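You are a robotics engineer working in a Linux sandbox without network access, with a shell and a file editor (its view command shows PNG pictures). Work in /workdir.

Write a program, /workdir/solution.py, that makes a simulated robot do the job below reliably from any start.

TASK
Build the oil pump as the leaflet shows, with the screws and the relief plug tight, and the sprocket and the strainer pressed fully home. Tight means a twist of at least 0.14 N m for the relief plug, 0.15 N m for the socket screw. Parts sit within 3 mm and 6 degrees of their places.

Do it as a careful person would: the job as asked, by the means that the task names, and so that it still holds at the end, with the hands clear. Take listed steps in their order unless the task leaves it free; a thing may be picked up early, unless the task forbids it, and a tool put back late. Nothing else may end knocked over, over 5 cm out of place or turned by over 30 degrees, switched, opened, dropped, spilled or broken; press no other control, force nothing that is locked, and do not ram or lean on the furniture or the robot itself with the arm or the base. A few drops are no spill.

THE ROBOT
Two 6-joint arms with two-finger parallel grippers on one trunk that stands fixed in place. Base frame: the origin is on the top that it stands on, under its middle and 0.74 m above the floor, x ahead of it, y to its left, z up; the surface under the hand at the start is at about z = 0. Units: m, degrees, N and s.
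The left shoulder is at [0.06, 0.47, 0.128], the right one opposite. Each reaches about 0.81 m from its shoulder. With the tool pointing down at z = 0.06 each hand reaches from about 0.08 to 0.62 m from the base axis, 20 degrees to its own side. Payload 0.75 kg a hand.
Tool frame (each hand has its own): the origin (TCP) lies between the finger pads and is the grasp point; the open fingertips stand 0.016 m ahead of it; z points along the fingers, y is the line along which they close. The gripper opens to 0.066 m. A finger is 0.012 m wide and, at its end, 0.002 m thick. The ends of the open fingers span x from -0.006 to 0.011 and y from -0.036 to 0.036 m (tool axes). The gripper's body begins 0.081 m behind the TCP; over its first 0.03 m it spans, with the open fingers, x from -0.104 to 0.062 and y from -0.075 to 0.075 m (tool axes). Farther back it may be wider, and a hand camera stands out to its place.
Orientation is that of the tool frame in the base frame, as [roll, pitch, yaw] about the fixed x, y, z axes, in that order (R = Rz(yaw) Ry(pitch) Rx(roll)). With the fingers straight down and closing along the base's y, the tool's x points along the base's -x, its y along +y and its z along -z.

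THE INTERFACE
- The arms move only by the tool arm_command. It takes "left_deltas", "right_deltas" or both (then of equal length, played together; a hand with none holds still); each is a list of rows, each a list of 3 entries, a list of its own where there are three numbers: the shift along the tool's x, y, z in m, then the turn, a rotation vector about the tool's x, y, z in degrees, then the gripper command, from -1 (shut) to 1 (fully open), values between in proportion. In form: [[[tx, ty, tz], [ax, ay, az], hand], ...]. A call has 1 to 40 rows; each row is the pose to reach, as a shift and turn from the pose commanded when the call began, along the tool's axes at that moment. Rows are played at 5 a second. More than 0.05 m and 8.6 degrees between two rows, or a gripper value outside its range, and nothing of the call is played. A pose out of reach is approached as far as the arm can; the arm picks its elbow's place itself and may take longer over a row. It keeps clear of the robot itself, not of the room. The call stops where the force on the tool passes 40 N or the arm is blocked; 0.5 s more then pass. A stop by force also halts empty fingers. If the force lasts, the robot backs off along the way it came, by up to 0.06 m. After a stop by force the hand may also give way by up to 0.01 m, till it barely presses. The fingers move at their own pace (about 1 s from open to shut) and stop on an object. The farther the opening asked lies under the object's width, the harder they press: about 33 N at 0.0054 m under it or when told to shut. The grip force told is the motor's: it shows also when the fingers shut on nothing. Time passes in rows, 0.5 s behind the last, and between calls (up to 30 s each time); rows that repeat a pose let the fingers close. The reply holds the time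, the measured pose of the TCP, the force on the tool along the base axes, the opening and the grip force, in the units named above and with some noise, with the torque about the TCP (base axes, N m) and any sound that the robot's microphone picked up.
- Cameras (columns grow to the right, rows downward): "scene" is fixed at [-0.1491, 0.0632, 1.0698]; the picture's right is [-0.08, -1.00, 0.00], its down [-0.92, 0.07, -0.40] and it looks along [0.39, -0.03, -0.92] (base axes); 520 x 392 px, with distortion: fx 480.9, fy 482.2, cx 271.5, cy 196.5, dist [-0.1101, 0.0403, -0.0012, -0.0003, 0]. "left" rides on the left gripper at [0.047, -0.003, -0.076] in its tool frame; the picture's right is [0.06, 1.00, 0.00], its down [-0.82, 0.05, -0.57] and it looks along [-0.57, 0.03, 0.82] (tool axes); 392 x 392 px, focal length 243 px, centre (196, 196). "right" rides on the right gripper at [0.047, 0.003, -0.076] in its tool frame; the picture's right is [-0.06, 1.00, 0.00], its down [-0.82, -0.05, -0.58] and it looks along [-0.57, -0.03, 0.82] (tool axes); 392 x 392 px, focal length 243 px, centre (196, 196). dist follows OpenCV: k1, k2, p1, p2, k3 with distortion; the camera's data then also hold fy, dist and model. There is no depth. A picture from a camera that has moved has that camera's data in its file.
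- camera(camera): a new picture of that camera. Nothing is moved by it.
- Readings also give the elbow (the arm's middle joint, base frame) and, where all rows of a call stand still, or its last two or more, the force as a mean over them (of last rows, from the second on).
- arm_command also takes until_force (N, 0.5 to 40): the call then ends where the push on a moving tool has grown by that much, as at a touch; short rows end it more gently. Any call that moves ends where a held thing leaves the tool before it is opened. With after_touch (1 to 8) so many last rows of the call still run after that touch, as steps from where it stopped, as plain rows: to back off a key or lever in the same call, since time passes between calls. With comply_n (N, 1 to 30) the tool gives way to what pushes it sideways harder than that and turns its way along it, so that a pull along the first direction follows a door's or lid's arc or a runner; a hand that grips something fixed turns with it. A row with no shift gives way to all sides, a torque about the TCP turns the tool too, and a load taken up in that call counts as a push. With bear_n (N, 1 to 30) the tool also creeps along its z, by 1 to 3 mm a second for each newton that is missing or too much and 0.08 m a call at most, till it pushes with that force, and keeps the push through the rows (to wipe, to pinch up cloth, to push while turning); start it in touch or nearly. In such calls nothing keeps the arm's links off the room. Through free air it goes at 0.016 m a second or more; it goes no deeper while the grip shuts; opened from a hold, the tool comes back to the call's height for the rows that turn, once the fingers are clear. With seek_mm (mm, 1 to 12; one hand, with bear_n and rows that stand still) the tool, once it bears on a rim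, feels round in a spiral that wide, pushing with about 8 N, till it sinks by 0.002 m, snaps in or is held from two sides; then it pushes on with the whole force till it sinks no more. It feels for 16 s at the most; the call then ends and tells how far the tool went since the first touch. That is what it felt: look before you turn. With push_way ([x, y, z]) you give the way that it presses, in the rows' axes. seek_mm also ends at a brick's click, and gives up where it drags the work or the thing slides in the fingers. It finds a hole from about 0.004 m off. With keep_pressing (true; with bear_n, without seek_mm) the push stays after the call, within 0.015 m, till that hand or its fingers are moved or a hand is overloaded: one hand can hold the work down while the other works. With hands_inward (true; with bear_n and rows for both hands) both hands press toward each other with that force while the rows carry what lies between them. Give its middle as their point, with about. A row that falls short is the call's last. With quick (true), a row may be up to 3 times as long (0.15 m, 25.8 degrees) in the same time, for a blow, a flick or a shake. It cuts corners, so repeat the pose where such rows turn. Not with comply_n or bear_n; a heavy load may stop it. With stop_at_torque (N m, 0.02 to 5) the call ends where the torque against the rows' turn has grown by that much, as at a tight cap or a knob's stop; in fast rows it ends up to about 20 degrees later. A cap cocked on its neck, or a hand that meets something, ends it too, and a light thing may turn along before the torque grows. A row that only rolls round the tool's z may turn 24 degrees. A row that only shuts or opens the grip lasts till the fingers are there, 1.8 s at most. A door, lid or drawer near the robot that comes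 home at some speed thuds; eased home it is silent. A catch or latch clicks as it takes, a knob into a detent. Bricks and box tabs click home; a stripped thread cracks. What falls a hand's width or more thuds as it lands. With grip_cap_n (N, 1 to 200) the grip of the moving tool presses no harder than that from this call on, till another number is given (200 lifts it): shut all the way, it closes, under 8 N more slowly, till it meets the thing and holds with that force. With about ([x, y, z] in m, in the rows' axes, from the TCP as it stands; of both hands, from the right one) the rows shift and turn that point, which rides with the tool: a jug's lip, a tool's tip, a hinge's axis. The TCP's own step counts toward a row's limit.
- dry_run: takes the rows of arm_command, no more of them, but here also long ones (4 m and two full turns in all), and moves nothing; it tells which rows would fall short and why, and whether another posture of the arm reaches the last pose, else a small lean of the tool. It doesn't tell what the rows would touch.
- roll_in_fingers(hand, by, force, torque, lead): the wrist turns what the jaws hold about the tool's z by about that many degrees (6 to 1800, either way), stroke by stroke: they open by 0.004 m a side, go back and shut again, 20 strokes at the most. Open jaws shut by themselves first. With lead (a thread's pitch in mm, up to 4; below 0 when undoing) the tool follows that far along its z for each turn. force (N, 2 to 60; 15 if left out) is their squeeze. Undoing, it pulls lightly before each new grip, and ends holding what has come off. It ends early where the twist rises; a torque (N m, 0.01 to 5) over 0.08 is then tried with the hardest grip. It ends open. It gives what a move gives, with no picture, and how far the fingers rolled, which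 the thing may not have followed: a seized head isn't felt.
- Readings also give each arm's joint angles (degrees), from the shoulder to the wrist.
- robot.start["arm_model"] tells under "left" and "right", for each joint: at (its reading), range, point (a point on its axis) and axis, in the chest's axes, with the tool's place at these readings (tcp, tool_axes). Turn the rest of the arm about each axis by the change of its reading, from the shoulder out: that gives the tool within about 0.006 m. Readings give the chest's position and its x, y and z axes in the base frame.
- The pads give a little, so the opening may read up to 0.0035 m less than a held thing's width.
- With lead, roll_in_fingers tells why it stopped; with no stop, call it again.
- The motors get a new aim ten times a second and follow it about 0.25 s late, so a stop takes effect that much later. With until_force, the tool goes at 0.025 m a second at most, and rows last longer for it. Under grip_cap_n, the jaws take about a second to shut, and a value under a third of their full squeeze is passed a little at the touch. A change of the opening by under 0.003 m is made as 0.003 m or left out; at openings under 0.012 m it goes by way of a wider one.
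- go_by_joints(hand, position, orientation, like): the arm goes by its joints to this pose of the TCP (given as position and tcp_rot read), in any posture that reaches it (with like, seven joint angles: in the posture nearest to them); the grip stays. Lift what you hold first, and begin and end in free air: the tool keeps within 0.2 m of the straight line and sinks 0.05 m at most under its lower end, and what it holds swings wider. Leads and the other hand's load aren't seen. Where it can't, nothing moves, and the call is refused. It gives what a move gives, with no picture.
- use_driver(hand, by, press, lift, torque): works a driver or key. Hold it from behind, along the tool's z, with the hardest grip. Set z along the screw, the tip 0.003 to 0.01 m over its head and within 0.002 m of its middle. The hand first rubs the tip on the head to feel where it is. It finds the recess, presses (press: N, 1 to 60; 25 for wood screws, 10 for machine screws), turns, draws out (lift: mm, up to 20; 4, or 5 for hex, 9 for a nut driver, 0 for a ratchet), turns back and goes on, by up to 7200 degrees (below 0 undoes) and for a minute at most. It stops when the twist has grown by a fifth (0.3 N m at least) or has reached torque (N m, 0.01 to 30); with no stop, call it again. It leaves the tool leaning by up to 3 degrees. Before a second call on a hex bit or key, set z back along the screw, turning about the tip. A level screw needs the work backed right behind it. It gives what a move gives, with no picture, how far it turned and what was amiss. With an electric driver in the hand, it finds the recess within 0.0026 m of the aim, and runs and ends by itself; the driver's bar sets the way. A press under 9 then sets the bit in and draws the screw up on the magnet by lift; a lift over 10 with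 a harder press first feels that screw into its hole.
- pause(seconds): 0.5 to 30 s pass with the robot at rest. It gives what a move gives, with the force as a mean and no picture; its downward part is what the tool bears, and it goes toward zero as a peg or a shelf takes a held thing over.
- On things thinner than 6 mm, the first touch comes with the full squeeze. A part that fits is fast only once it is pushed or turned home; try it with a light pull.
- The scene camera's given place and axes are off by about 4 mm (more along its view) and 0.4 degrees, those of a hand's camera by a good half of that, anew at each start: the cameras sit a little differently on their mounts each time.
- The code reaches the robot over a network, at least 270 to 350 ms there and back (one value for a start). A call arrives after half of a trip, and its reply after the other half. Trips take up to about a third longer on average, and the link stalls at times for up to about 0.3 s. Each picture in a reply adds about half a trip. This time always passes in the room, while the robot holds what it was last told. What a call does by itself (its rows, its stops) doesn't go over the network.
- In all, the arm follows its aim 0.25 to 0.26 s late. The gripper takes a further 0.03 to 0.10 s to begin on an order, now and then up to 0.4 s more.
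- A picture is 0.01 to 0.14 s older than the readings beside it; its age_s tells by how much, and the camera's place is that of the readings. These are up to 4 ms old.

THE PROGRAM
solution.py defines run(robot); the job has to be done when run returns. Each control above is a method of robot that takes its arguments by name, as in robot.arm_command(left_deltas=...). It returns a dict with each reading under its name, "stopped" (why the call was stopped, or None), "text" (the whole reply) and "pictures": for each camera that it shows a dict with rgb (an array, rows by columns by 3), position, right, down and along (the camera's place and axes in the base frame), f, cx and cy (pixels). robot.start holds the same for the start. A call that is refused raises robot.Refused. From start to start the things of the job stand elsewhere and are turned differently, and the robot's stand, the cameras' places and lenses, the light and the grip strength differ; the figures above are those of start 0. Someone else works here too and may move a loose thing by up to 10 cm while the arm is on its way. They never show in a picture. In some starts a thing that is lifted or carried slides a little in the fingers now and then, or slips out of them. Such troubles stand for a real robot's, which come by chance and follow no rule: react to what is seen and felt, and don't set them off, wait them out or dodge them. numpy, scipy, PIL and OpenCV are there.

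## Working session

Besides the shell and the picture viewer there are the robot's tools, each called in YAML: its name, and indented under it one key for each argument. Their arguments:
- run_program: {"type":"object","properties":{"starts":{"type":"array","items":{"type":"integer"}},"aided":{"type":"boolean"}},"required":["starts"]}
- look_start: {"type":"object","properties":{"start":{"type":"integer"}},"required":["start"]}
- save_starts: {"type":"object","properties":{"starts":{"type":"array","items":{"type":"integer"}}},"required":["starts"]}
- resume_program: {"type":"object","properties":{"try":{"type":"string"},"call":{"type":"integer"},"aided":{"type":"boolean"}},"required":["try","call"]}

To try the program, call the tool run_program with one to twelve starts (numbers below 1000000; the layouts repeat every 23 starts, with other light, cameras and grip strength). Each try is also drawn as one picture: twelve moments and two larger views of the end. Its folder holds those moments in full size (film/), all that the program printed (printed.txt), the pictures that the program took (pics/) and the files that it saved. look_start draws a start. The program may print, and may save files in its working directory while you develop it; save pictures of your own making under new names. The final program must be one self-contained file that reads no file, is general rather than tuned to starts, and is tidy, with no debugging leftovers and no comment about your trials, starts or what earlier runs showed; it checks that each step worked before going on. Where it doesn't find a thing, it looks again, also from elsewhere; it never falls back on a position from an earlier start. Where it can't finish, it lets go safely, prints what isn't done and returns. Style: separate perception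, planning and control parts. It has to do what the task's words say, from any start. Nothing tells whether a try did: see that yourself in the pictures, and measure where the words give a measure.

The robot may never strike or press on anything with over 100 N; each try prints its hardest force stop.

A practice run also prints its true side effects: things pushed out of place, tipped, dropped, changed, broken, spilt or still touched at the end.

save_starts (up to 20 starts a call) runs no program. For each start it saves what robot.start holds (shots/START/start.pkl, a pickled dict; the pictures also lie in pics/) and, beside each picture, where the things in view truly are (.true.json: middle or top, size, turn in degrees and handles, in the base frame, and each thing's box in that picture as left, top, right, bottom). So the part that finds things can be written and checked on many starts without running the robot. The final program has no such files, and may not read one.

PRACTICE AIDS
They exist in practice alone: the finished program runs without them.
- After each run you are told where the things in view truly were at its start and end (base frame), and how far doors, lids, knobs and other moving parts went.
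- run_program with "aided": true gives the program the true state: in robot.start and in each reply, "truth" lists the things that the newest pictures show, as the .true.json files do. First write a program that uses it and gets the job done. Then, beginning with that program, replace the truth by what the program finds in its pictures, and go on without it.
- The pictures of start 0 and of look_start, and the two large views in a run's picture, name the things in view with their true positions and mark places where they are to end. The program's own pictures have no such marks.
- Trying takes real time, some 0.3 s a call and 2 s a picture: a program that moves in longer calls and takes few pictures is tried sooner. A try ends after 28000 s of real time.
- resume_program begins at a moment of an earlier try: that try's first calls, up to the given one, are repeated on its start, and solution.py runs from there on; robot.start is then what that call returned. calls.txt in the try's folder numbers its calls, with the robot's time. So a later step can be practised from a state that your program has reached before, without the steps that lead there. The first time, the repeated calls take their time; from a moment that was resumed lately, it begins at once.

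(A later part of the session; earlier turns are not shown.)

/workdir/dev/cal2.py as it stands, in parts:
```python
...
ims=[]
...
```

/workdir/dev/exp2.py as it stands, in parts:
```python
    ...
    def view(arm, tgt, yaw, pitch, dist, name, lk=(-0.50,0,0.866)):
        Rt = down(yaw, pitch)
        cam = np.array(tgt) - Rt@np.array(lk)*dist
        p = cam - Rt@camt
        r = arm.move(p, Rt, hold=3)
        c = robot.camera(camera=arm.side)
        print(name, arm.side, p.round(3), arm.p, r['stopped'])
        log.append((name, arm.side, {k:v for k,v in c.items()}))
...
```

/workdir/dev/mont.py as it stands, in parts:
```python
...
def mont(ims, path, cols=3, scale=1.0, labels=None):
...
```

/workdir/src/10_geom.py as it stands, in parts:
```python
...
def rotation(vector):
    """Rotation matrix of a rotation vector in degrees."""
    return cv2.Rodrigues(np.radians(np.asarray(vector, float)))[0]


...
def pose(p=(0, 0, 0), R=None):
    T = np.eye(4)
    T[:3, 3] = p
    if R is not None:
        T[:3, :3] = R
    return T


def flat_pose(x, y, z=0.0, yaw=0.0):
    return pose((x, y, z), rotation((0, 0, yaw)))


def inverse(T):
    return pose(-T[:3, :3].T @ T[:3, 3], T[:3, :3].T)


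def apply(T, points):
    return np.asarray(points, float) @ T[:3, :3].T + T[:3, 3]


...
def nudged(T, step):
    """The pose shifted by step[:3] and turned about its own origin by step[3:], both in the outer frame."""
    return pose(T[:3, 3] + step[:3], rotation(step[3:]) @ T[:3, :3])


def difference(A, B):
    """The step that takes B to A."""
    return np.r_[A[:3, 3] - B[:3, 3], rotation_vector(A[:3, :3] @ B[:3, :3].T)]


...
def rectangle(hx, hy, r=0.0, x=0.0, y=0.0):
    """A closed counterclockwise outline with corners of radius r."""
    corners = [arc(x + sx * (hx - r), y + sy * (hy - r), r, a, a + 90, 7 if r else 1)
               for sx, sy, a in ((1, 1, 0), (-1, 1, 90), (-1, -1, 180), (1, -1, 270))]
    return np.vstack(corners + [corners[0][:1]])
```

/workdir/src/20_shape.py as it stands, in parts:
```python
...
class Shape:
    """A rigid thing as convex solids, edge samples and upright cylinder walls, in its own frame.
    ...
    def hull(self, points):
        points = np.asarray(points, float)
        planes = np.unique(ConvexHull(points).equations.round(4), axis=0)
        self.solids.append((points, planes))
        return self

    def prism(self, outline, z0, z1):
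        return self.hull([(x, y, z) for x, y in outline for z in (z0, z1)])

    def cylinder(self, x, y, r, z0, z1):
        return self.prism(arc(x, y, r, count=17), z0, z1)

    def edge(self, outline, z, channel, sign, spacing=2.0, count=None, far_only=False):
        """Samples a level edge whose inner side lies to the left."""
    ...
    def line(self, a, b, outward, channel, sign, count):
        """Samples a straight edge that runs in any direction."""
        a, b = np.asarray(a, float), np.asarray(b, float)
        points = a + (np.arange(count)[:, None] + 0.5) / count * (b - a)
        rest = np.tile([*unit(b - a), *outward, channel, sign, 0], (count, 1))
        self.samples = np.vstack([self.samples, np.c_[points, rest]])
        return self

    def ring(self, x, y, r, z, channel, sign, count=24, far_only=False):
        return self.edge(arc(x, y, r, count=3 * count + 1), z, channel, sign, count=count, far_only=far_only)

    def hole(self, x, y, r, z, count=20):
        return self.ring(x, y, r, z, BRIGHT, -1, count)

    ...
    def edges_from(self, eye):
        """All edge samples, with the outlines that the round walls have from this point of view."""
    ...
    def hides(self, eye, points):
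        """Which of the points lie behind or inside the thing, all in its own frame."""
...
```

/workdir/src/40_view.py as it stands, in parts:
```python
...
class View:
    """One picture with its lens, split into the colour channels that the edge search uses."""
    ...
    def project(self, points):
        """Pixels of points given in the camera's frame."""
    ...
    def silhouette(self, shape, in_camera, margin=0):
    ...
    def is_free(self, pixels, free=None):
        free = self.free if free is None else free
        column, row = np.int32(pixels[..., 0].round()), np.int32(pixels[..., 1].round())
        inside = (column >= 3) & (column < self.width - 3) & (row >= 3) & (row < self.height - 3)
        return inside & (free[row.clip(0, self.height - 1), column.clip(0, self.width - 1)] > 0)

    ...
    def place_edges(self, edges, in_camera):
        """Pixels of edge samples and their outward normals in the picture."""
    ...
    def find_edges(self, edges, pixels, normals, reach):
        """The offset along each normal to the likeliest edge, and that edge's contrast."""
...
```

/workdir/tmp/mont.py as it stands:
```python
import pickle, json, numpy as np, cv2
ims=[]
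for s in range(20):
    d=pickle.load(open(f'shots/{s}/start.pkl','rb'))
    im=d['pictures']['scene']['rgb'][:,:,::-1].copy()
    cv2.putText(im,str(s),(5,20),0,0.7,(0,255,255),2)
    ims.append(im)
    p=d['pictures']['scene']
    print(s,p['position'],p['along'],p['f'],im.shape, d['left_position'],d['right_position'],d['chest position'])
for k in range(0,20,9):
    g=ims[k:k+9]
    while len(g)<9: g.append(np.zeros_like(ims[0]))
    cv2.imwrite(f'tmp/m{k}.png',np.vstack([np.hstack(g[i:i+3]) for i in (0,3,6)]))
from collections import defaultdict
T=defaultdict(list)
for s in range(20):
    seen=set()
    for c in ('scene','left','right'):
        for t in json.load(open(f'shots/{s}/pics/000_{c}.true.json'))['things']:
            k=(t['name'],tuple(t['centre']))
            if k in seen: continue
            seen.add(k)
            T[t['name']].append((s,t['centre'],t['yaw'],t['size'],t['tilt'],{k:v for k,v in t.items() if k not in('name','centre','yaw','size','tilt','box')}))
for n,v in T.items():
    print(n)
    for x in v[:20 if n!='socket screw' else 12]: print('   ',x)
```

View /workdir/tmp/a.png

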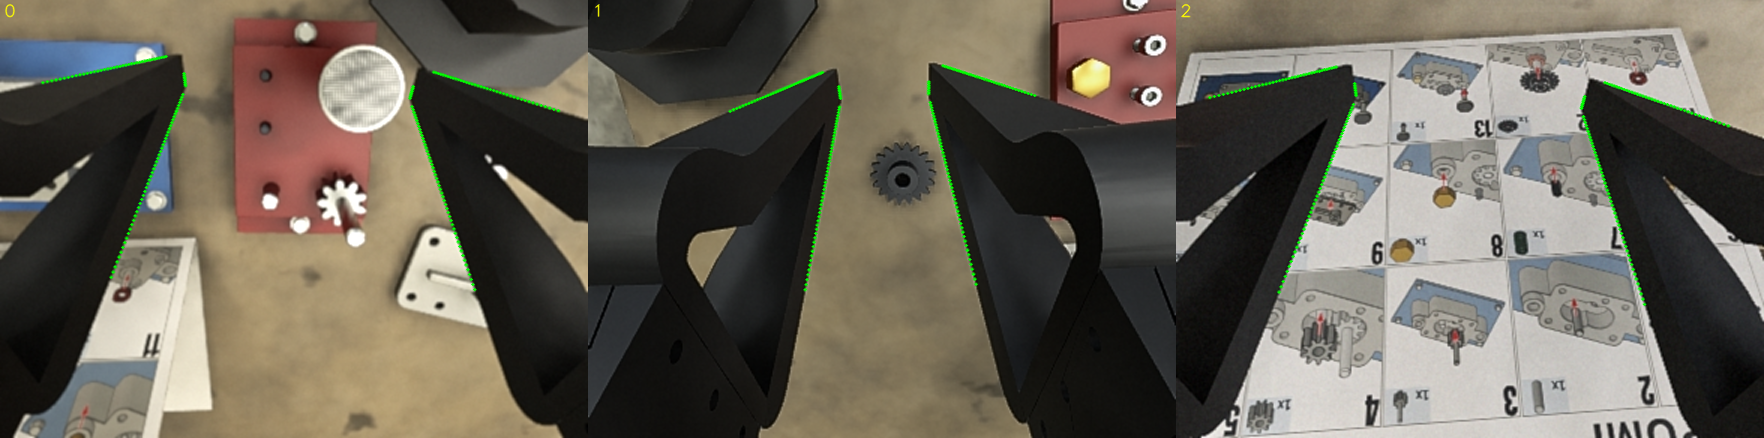

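```bash
cd /workdir
cat > src/30_things.py <<'E'
# ---------------------------------------------------------------------------------------------------------
# The things of the job, each in its own frame: origin under its middle, z up
# ---------------------------------------------------------------------------------------------------------

PLATE_TOP, BODY_TOP, POCKET_FLOOR, COLLAR_TOP, TRAY_TOP = 8.0, 51.5, 27.0, 63.5, 14.7
SHAFT_AT, IDLER_AT, STRAINER_AT, RELIEF_AT = (0, 16.1), (0, -16.1), (0, 78), (0, -78)
DOWELS_AT = [(-31, 16), (31, -16)]
SCREWS_AT = [(29, 45), (-29, -45), (-29, 45), (29, -45)]


def body_shape():
    """The pump body on its blue plate."""
    s = Shape().prism(rectangle(70, 115), 0, PLATE_TOP).prism(rectangle(42, 58, 12.3), PLATE_TOP, BODY_TOP)
    s.edge(rectangle(69.8, 114.7), 0, BLUE, 1, 3.0).edge(rectangle(69.8, 114.7), PLATE_TOP, BLUE, 1, 3.0, far_only=True)
    for x in (-58, 58):
        for y in (-103, 103):
            s.cylinder(x, y, 7.2, PLATE_TOP, 15.5).ring(x, y, 8.3, 9.0, BLUE, -1, 16)
    flank = np.vstack([[(19, -58)], arc(29.7, -45.7, 12.3, 270, 360), arc(29.7, 45.7, 12.3, 0, 90), [(19, 58)]])
    lobe = np.vstack([[(16, 58)], arc(0, 78, 16, 0, 180), [(-16, 58)]])
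    for side in (1, -1):
        s.prism(lobe * side, PLATE_TOP, BODY_TOP).edge(lobe * side, PLATE_TOP, BLUE, -1, 3.0)
        s.edge(flank * side, BODY_TOP, BRIGHT, 1).edge(flank * side, PLATE_TOP, BLUE, -1, 3.0)
        s.edge(arc(*SHAFT_AT, 19.9, -25, 205) * side, BODY_TOP, BRIGHT, -1)
    for x, y in SCREWS_AT + DOWELS_AT:
        s.hole(x, y, 4.05, BODY_TOP, 16)
    s.edge(lobe, BODY_TOP, BRIGHT, 1).hole(*STRAINER_AT, 8.45, BODY_TOP, 24)
    s.cylinder(*RELIEF_AT, 15, BODY_TOP, COLLAR_TOP).ring(*RELIEF_AT, 15.1, COLLAR_TOP, BRIGHT, 1, 30)
    return s.hole(*RELIEF_AT, 6.9, COLLAR_TOP)


def tray_shape(half_width):
    s = Shape().prism(rectangle(90, half_width), 0, 3.6).prism(rectangle(70, half_width), 0, TRAY_TOP)
    s.edge(rectangle(90, half_width), 0, RED, 1, 2.5)
    for side in (1, -1):
        end = np.array([(72, -half_width), (90, -half_width), (90, half_width), (72, half_width)])
        s.edge(end * side, 3.6, RED, 1, 2.5, far_only=True)
        s.edge(np.array([(67, half_width), (-67, half_width)]) * side, TRAY_TOP, RED, 1, 2.5, far_only=True)
        s.cylinder(80 * side, 0, 7.2, 0, 11).ring(80 * side, 0, 8.3, 4.6, RED, -1)
    return s


def gripper_shape(opening):
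    """The gripper in the tool's frame; its edges are those of the fingers that the hand camera sees."""
    s = Shape()
    for side in (1, -1):
        def section(half, inner, outer, z):
            return [(x, side * (opening / 2 + y), z) for x in (-half, half) for y in (inner, outer)]

        s.hull(section(3.5, 0, 2.2, 16) + section(16, 3.4, 17, -18))
        s.hull(section(16, 3.4, 17, -18) + section(27, 6.5, 24, -46))
        s.hull(section(27, 6.5, 24, -46) + section(28, 7, 29, -56) + section(24, 7, 29, -81))
        for a, b, outward, count in (((7.73, 3.44, 14), (14.31, 16.93, -18), (1, 0, 0.3), 40),
                                     ((-3.13, 0.26, 14), (-20.89, 5.19, -35), (0, -side, 0), 50),
                                     ((2.2, 0.08, 16.23), (-2.2, 0.08, 16.23), (0, -side, 0), 8)):
            ends = (np.array([a, b]) + (0, opening / 2, 0)) * (1, side, 1)
            s.line(*ends, outward, BRIGHT, -1, count)
    return s


E
cat > src/45_fit.py <<'E'
class Thing:
    """A shape, where it is believed to be, and how well that is known (an information matrix of its pose)."""

    def __init__(self, name, shape, at=None, spread=None):
        self.name, self.shape = name, shape
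        self.pose = np.eye(4) if at is None else at
        self.information = None if spread is None else information_of(spread)


def information_of(spread):
    return np.diag(1.0 / np.asarray(spread, float) ** 2)


def visible_edges(view, camera, things, blockers=()):
    """The edge samples of each thing, in its own frame, that this camera pose can see."""
    eye, found = camera[:3, 3], []
    for thing in things:
        local_eye = apply(inverse(thing.pose), eye)
        edges = thing.shape.edges_from(local_eye)
        points = apply(inverse(camera) @ thing.pose, edges[:, :3])
        faces_away = ((local_eye - edges[:, :3]) * edges[:, 6:9]).sum(1) < 0
        found.append(edges[view.is_free(view.project(points)) & (points[:, 2] > 20) & (faces_away | (edges[:, 11] == 0))])
    probes = np.vstack([apply(t.pose, e[:, :3] + 0.7 * e[:, 6:9] + 0.5 * UP) for t, e in zip(things, found)])
    seen = np.ones(len(probes), bool)
    for thing in [*things, *blockers]:
        back = inverse(thing.pose)
        seen[seen] = ~thing.shape.hides(apply(back, eye), apply(back, probes[seen]))
    return [e[keep] for e, keep in zip(found, np.split(seen, np.cumsum([len(e) for e in found])[:-1]))]


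class Fit:
    """Moves the camera, some things, or both, till their edges lie on those of the picture."""

    EDGE_NOISE = 0.8
    MIN_CONTRAST = 7.0

    def __init__(self, view, camera, things, camera_information=None, moving=(), blockers=()):
        self.view, self.camera, self.blockers = view, camera, blockers
        self.things = [Thing(t.name, t.shape, t.pose) for t in things]
        self.moving = [things.index(t) for t in moving]
        self.priors = [(t.pose, t.information) for t in moving]
        self.priors.append((camera, information_of([1e-4] * 6) if camera_information is None else camera_information))
        self.bloom = 0.0
        self.covariance, self.matched, self.expected = None, {}, {}

    def run(self, reaches):
        edges = None
        for turn, reach in enumerate(reaches):
            if edges is None or turn == len(reaches) // 2:
                edges = visible_edges(self.view, self.camera, self.things, self.blockers)
            self.improve(edges, reach)
        return self

    def improve(self, edges, reach):
        size = 6 * len(self.priors) + 1
        rows, offsets, weights = [np.zeros((0, size))], [[]], [[]]
        for index, (thing, own) in enumerate(zip(self.things, edges)):
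            self.expected[thing.name], self.matched[thing.name] = len(own), 0
            if not len(own):
                continue
            in_camera = inverse(self.camera) @ thing.pose
            pixels, normals = self.view.place_edges(own, in_camera)
            swell = own[:, 10] * (own[:, 9] == BRIGHT)
            offset, contrast = self.view.find_edges(own, pixels + normals * (self.bloom * swell)[:, None], normals, reach)
            seen = apply(in_camera, own[:, :3])
            pull = np.c_[normals, -(normals * seen[:, :2]).sum(1) / seen[:, 2]] * self.view.focal[0] / seen[:, 2:]
            pull, points = pull @ self.camera[:3, :3].T, apply(thing.pose, own[:, :3])
            J = np.zeros((len(own), size))
            J[:, -7:-1] = -np.c_[pull, np.radians(np.cross(points - self.camera[:3, 3], pull))]
            J[:, -1] = swell
            if index in self.moving:
                k = 6 * self.moving.index(index)
                J[:, k:k + 6] = np.c_[pull, np.radians(np.cross(points - thing.pose[:3, 3], pull))]
            strong = contrast > self.MIN_CONTRAST
            self.matched[thing.name] = int((strong & (np.abs(offset) < 0.8)).sum())
            rows.append(J)
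            offsets.append(offset)
            weights.append(strong * np.minimum(contrast / 30, 1))
        self.solve(np.vstack(rows), np.concatenate(offsets), np.concatenate(weights) / self.EDGE_NOISE ** 2, reach)

    def solve(self, J, offsets, weights, reach):
        poses = [self.things[i].pose for i in self.moving] + [self.camera]
        prior, pull = np.zeros((J.shape[1],) * 2), np.zeros(J.shape[1])
        for k, (now, (before, information)) in enumerate(zip(poses, self.priors)):
            block = slice(6 * k, 6 * k + 6)
            prior[block, block], pull[block] = information, information @ difference(before, now)
        prior[-1, -1] = 1 / 0.15 ** 2
        pull[-1] = -prior[-1, -1] * self.bloom
        step = np.zeros(J.shape[1])
        for scale in (1.0, 0.5, 0.3, 0.25):
            w = weights / (1 + ((offsets - J @ step) / max(scale * reach, 0.45)) ** 2)
            H = prior + J.T @ (J * w[:, None])
            step = np.linalg.solve(H, pull + J.T @ (w * offsets))
        for k, index in enumerate(self.moving):
            self.things[index].pose = nudged(poses[k], step[6 * k:6 * k + 6])
        self.camera, self.bloom = nudged(self.camera, step[-7:-1]), self.bloom + step[-1]
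        self.covariance = np.linalg.inv(H)

    def share(self, *things):
        """Which part of the edges that should show was found, of the given things or of all."""
        names = [t.name for t in things or self.things]
        return sum(self.matched[n] for n in names) / max(sum(self.expected[n] for n in names), 1)

    def count(self):
        return sum(self.matched.values())

    def pose_of(self, thing):
        return next(t.pose for t in self.things if t.name == thing.name)

    def covariance_of(self, thing):
        k = 6 * [self.things[i].name for i in self.moving].index(thing.name)
        return self.covariance[k:k + 6, k:k + 6]


def edge_evidence(view, edges, pixels, normals, blur):
    """How well blurred edges support each of many placements (pixels: placements by samples by 2)."""
    soft = cv2.GaussianBlur(view.rgb, (0, 0), blur)
    channels = np.concatenate([soft @ view.MIX.T.astype(np.float32), soft.mean(2, keepdims=True)], axis=2)
    slope_y, slope_x = np.gradient(channels, axis=(0, 1))
    column = np.int32(pixels[..., 0] + 0.5).clip(0, view.width - 1)
    row = np.int32(pixels[..., 1] + 0.5).clip(0, view.height - 1)
    channel, sign = edges[:, 9].astype(int), edges[:, 10]
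    drop = -(slope_x[row, column, channel] * normals[..., 0] + slope_y[row, column, channel] * normals[..., 1])
    drop = np.where(sign == 0, np.abs(drop), drop * sign)
    return (np.tanh(np.maximum(drop, 0) * blur / 12) * view.is_free(pixels)).mean(-1)


def best_apart(candidates, scores, distance, count):
    """Indices of the best candidates that differ from each other by more than the distance."""
    scores, chosen = scores.astype(float), []
    while len(chosen) < count and np.isfinite(scores).any():
        chosen.append(int(scores.argmax()))
        scores[np.abs(candidates - candidates[chosen[-1]]).max(1) <= distance] = -np.inf
    return chosen


def likely_turns(view, camera, things, span, count):
    """Camera poses, turned by up to span from the given one, from which the things' edges show best."""
    edges = visible_edges(view, camera, things)
    local = [apply(inverse(camera) @ t.pose, e[:, :3]) for t, e in zip(things, edges)]
    normals = [view.place_edges(e, inverse(camera) @ t.pose)[1] for t, e in zip(things, edges)]
    if sum(map(len, edges)) < 30:
        return []
    some = slice(None, None, max(1, sum(map(len, edges)) // 200))
    edges, local, normals = (np.vstack(a)[some] for a in (edges, local, normals))
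    pan, roll = np.arange(-span, span + 0.1, 0.7), np.arange(-0.7 * span, 0.7 * span + 0.1, 1.4)
    turns = np.array([(a, b, c) for a in pan for b in pan for c in roll])
    matrices = np.array([rotation(t) for t in turns])
    scores = edge_evidence(view, edges, view.project((local @ matrices).astype(np.float32)), normals, 2.5)
    return [camera @ pose(R=matrices[i]) for i in best_apart(turns, scores, 1.5, count)]


E
cat > dev/lib.py <<'E'
import sys, pickle, glob, time, json, os; sys.path.insert(0,'/workdir/dev')
from mont import *
for f in sorted(glob.glob('/workdir/src/*.py')): exec(compile(open(f).read(),f,'exec'))
np.set_printoptions(precision=2,suppress=True,linewidth=190)
from scipy.spatial.transform import Rotation as Rot
def told_tool(r,side): return pose(np.array(r[side+'_position'])*1000,Rot.from_euler('xyz',r[side+'_tcp_rot'],degrees=True).as_matrix())
def overlay(view,camera,things,blockers=(),scale=2,mask=True):
    im=cv2.resize(view.rgb.astype(np.uint8),None,fx=scale,fy=scale,interpolation=cv2.INTER_CUBIC)
    if mask:
        cs,_=cv2.findContours(cv2.resize(view.free,None,fx=scale,fy=scale,interpolation=0),cv2.RETR_LIST,cv2.CHAIN_APPROX_SIMPLE); cv2.drawContours(im,cs,-1,(0,200,255),1)
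    for t,e in zip(things,visible_edges(view,camera,things,blockers)):
        if not len(e): continue
        px,nr=view.place_edges(e,inverse(camera)@t.pose); off,c=view.find_edges(e,px,nr,2)
        for p,g in zip(px,(c>7)&(np.abs(off)<0.8)):
            cv2.circle(im,tuple(int(v) for v in ((p+0.5)*scale-0.5)*16),14,(0,255,0) if g else (255,0,255),-1,cv2.LINE_AA,4)
    return im
E
cat > dev/an1.py <<'E'
exec(open('dev/lib.py').read())
mounts=pickle.load(open('tmp/cal2.pkl','rb')); res=[]; ims=[]
for s in (3,5,7):
    sh,am,log=pickle.load(open(f'runs/008_start{s}/log.pkl','rb')); sh=sh*1000; sh=np.round(sh/50)*50
    things=[Thing('body',body_shape(),flat_pose(255+sh[0],95+sh[1])),Thing('lt',tray_shape(55),flat_pose(255+sh[0],320+sh[1])),Thing('rt',tray_shape(56),flat_pose(255+sh[0],-140+sh[1]))]
    t0=time.time()
    for name,side,r,pic,cp,cR in log[10:]:
        v=View(pic); M=mounts[f'{s}{side[0]}']; v.free=1-v.silhouette(gripper_shape(r[side+'_opening']*1000),inverse(M),3)
        T=told_tool(r,side); cam=T@M
        fits=[Fit(v,c,things,information_of([8]*3+[3]*3)).run((9,6,4,3,2,2)) for c in likely_turns(v,cam,things,7,3)]
        f=max(fits,key=Fit.count)
        res.append((s,side,name,r,T,f.camera@inverse(M),f.share(),pic,M))
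        if s==3: print(s,side,name,[g.count() for g in fits],round(f.share(),2),difference(f.camera@inverse(M),T),round(f.bloom,2),np.sqrt(np.diag(f.covariance))[:6])
        if s==5 and len(res)%6==0: ims.append(overlay(v,f.camera,f.things,scale=1.5))
    print(time.time()-t0)
pickle.dump(res,open('tmp/an1.pkl','wb')); print(min(x[6] for x in res))
mont(ims,'tmp/a.png',3)
E
python3 dev/an1.py
```

```text
3 left a [954, 955, 954] 0.84 [ 2.95  7.7   1.14  1.45  1.76 -1.81] 0.21 [0.31 0.14 0.21 0.03 0.07 0.03]
3 left b [952, 953, 952] 0.84 [ 2.99  7.48  1.13  1.44  1.81 -1.79] 0.21 [0.31 0.14 0.21 0.03 0.07 0.03]
3 left a [254, 254, 254] 0.92 [ 2.29  6.62 -0.61  1.92  1.4  -1.53] 0.02 [1.25 0.55 0.45 0.14 0.28 0.1 ]
3 left b [252, 253, 252] 0.93 [ 2.23  6.48 -0.43  1.89  1.36 -1.54] 0.01 [1.25 0.56 0.45 0.14 0.28 0.1 ]
3 left a [874, 874, 874] 0.88 [ 2.95  7.6   1.23  1.43  1.7  -1.78] 0.24 [0.35 0.14 0.17 0.03 0.08 0.03]
3 left b [864, 864, 863] 0.88 [ 3.06  7.79  1.09  1.43  1.64 -1.78] 0.25 [0.35 0.14 0.17 0.03 0.08 0.03]
3 left a [634, 634, 634] 0.89 [ 4.69  8.23  2.7   1.73  1.29 -1.69] -0.14 [0.22 0.15 0.13 0.04 0.07 0.03]
3 left b [623, 622, 623] 0.87 [ 4.57  8.18  2.58  1.67  1.3  -1.7 ] -0.11 [0.22 0.16 0.13 0.04 0.07 0.03]
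3 left a [551, 551, 552] 0.82 [ 4.67  7.88  2.28  1.71  1.23 -1.75] -0.14 [0.17 0.13 0.11 0.04 0.06 0.03]
3 left b [539, 539, 539] 0.8 [ 4.64  7.84  2.6   1.68  1.28 -1.7 ] -0.11 [0.15 0.12 0.1  0.04 0.06 0.03]
3 left a [324, 323, 323] 0.7 [ 4.07  7.08  2.19  1.84  1.13 -1.53] -0.23 [0.24 0.26 0.11 0.09 0.1  0.05]
3 left b [350, 351, 350] 0.75 [ 4.11  7.1   2.11  1.82  1.16 -1.64] -0.23 [0.22 0.26 0.11 0.09 0.09 0.05]
3 left a [477, 477, 477] 0.75 [ 5.52  8.21  3.09  1.73  1.17 -1.7 ] -0.16 [0.16 0.11 0.13 0.03 0.06 0.03]
3 left b [475, 475, 475] 0.74 [ 5.59  8.27  3.21  1.75  1.21 -1.75] -0.14 [0.16 0.11 0.13 0.03 0.06 0.03]
3 left a [446, 446, 445] 0.78 [ 6.11  8.06  2.96  1.79  1.2  -1.76] -0.25 [0.18 0.13 0.13 0.04 0.06 0.04]
3 left b [430, 430, 431] 0.75 [ 6.13  7.97  2.98  1.82  1.31 -1.75] -0.27 [0.18 0.13 0.12 0.04 0.06 0.04]
3 left a [593, 593, 593] 0.87 [ 5.69  7.9  -0.71  2.01  0.3  -1.46] 0.21 [0.15 0.12 0.11 0.04 0.06 0.04]
3 left b [599, 599, 599] 0.87 [ 5.87  7.88 -0.6   2.07  0.35 -1.42] 0.24 [0.15 0.12 0.11 0.04 0.06 0.04]
3 right a [176, 176, 176] 0.87 [ 6.01 -4.79  0.05 -0.63 -1.4  -4.46] 0.0 [1.67 0.83 0.78 0.16 0.35 0.13]
3 right b [179, 179, 179] 0.86 [ 6.25 -5.09 -0.1  -0.67 -1.28 -4.48] 0.0 [1.54 0.8  0.71 0.16 0.32 0.12]
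3 right a [180, 181, 179] 0.9 [ 8.12 -4.59  0.47 -0.88 -1.11 -4.22] 0.0 [0.82 0.4  0.35 0.11 0.18 0.08]
3 right b [172, 168, 173] 0.89 [ 8.01 -4.87  0.58 -0.81 -1.11 -4.22] 0.0 [0.79 0.41 0.34 0.12 0.17 0.08]
3 right a [417, 417, 417] 0.91 [ 6.23 -5.4  -0.32 -2.53 -0.37 -4.  ] 0.04 [0.69 0.53 0.39 0.12 0.15 0.05]
3 right b [432, 431, 432] 0.91 [ 6.09 -5.39 -0.28 -2.56 -0.4  -4.01] -0.01 [0.68 0.53 0.37 0.12 0.15 0.05]
3 right a [691, 691, 690] 0.9 [ 5.6  -6.16 -1.2  -2.25 -0.5  -4.21] -0.24 [0.29 0.17 0.15 0.04 0.07 0.03]
3 right b [694, 694, 694] 0.9 [ 5.22 -6.37 -1.58 -2.33 -0.53 -4.2 ] -0.26 [0.28 0.16 0.15 0.04 0.07 0.03]
3 right a [624, 624, 624] 0.88 [ 5.41 -6.46 -1.42 -2.29 -0.5  -4.06] -0.23 [0.23 0.13 0.12 0.04 0.07 0.03]
3 right b [591, 591, 591] 0.87 [ 5.43 -6.5  -1.21 -2.34 -0.47 -4.07] -0.17 [0.22 0.13 0.12 0.04 0.07 0.03]
3 right a [464, 464, 464] 0.78 [ 5.11 -6.45 -3.09 -1.91  0.65 -3.73] 0.02 [0.2  0.14 0.15 0.05 0.07 0.05]
3 right b [488, 488, 488] 0.81 [ 4.92 -6.33 -3.25 -1.87  0.65 -3.75] 0.0 [0.2  0.14 0.15 0.05 0.07 0.05]
3 right a [456, 456, 456] 0.83 [ 5.17 -5.72 -4.27 -1.73  0.98 -3.84] -0.04 [0.19 0.16 0.19 0.06 0.07 0.05]
3 right b [458, 457, 458] 0.83 [ 5.26 -6.07 -4.12 -1.76  0.98 -3.83] -0.11 [0.19 0.17 0.18 0.06 0.07 0.05]
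3 right a [248, 247, 256] 0.68 [ 5.39 -4.78 -5.77 -1.62  1.35 -3.45] -0.17 [0.16 0.19 0.24 0.07 0.08 0.06]
3 right b [271, 273, 229] 0.82 [ 4.99 -5.59 -4.48 -1.85  1.38 -3.59] 0.1 [0.13 0.14 0.12 0.06 0.07 0.05]
6.7789952754974365
7.3802714347839355
6.838883876800537
0.6844919786096256
```

View /workdir/tmp/a.png

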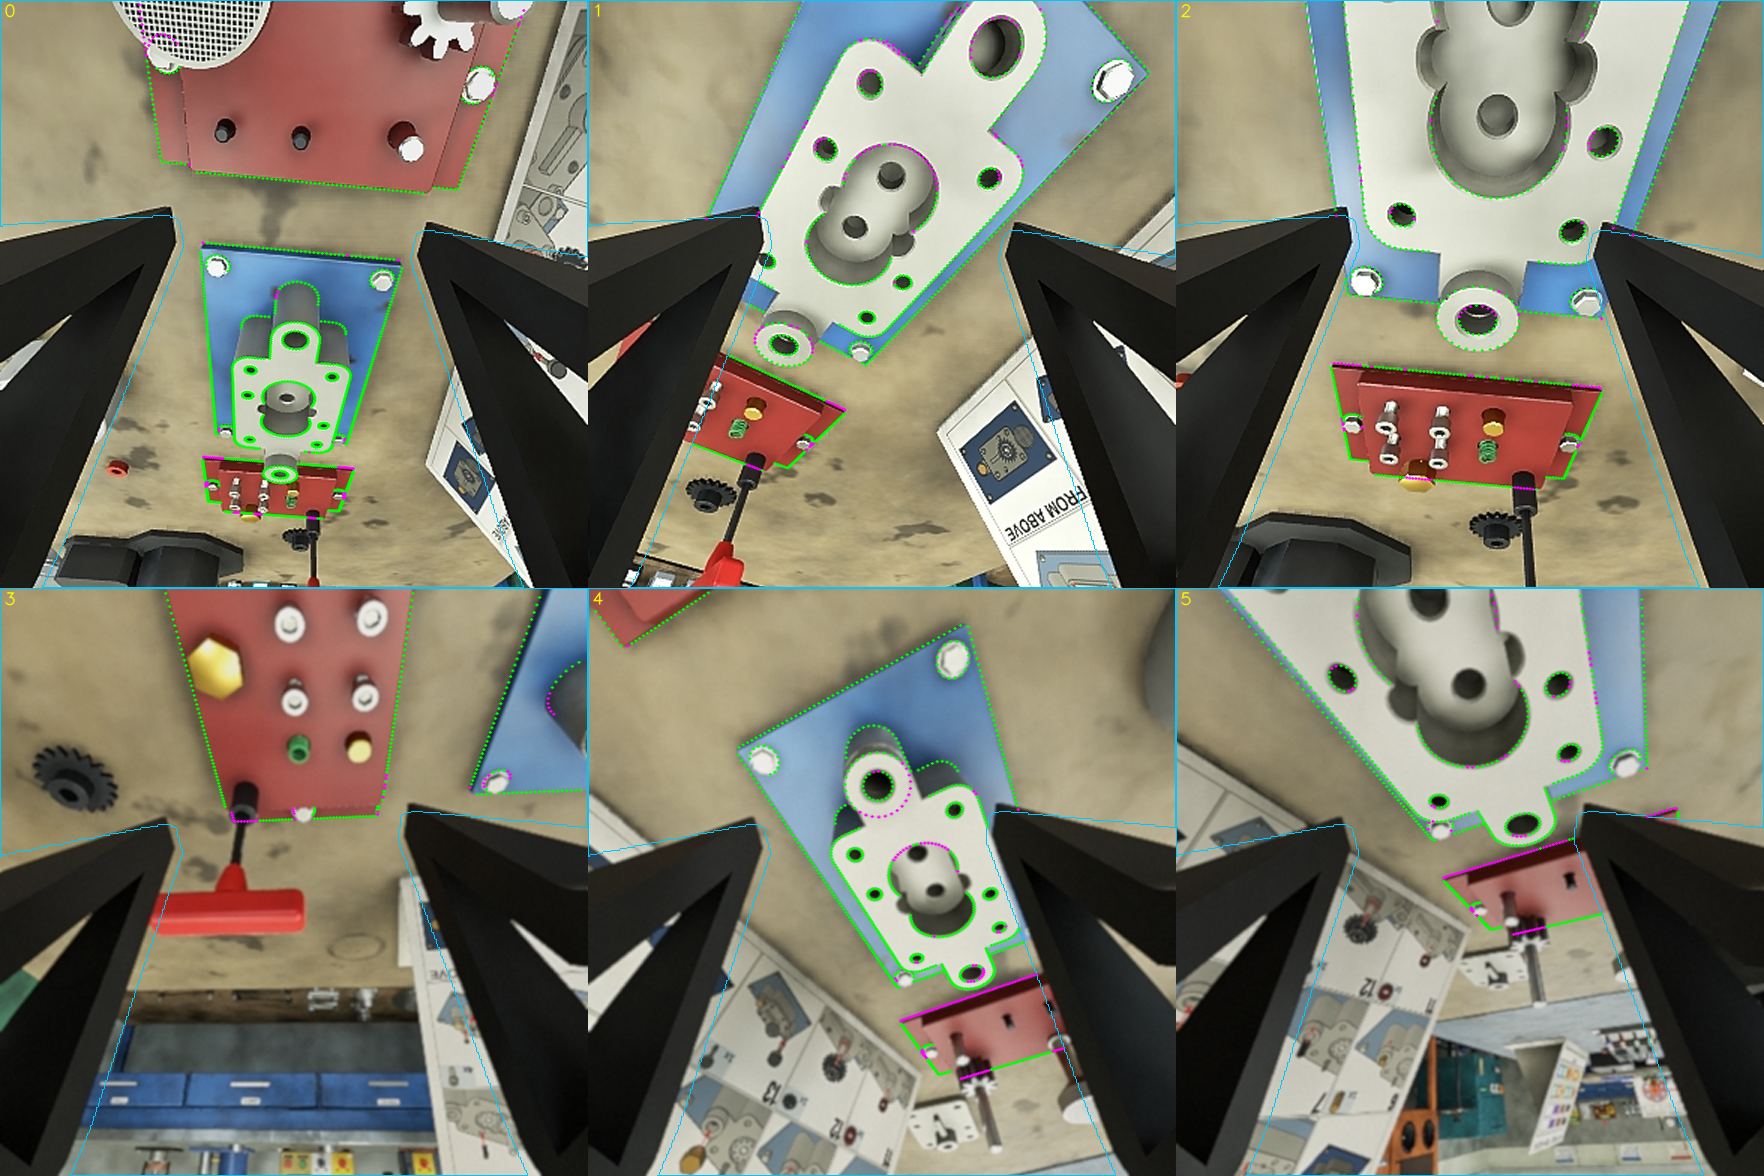

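```bash
cd /workdir; ls; ls src dev tmp runs; wc -l src/*
```

```text
dev
pics
runs
shots
solution.py
src
start0
tmp
dev:
an1.py
ba0.py
base0.py
cal.py
cal1.py
cal2.py
exp1.py
exp2.py
exp3.py
exp4.py
exp5.py
kin.py
lib.py
mont.py

runs:
002_start1
003_start10
004_start10
005_start10
006_start10
007_start10
008_start3
008_start5
008_start7

src:
00_head.py
10_geom.py
20_shape.py
30_things.py
40_view.py
45_fit.py

tmp:
a.png
an1.pkl
b.png
ba0.pkl
cal1.pkl
cal2.pkl
lf.py
lf0.png
lf1.png
lf2.png
m0.png
m18.png
m9.png
mont.py
t.py
   10 src/00_head.py
   93 src/10_geom.py
   90 src/20_shape.py
   59 src/30_things.py
   91 src/40_view.py
  152 src/45_fit.py
  495 total
```

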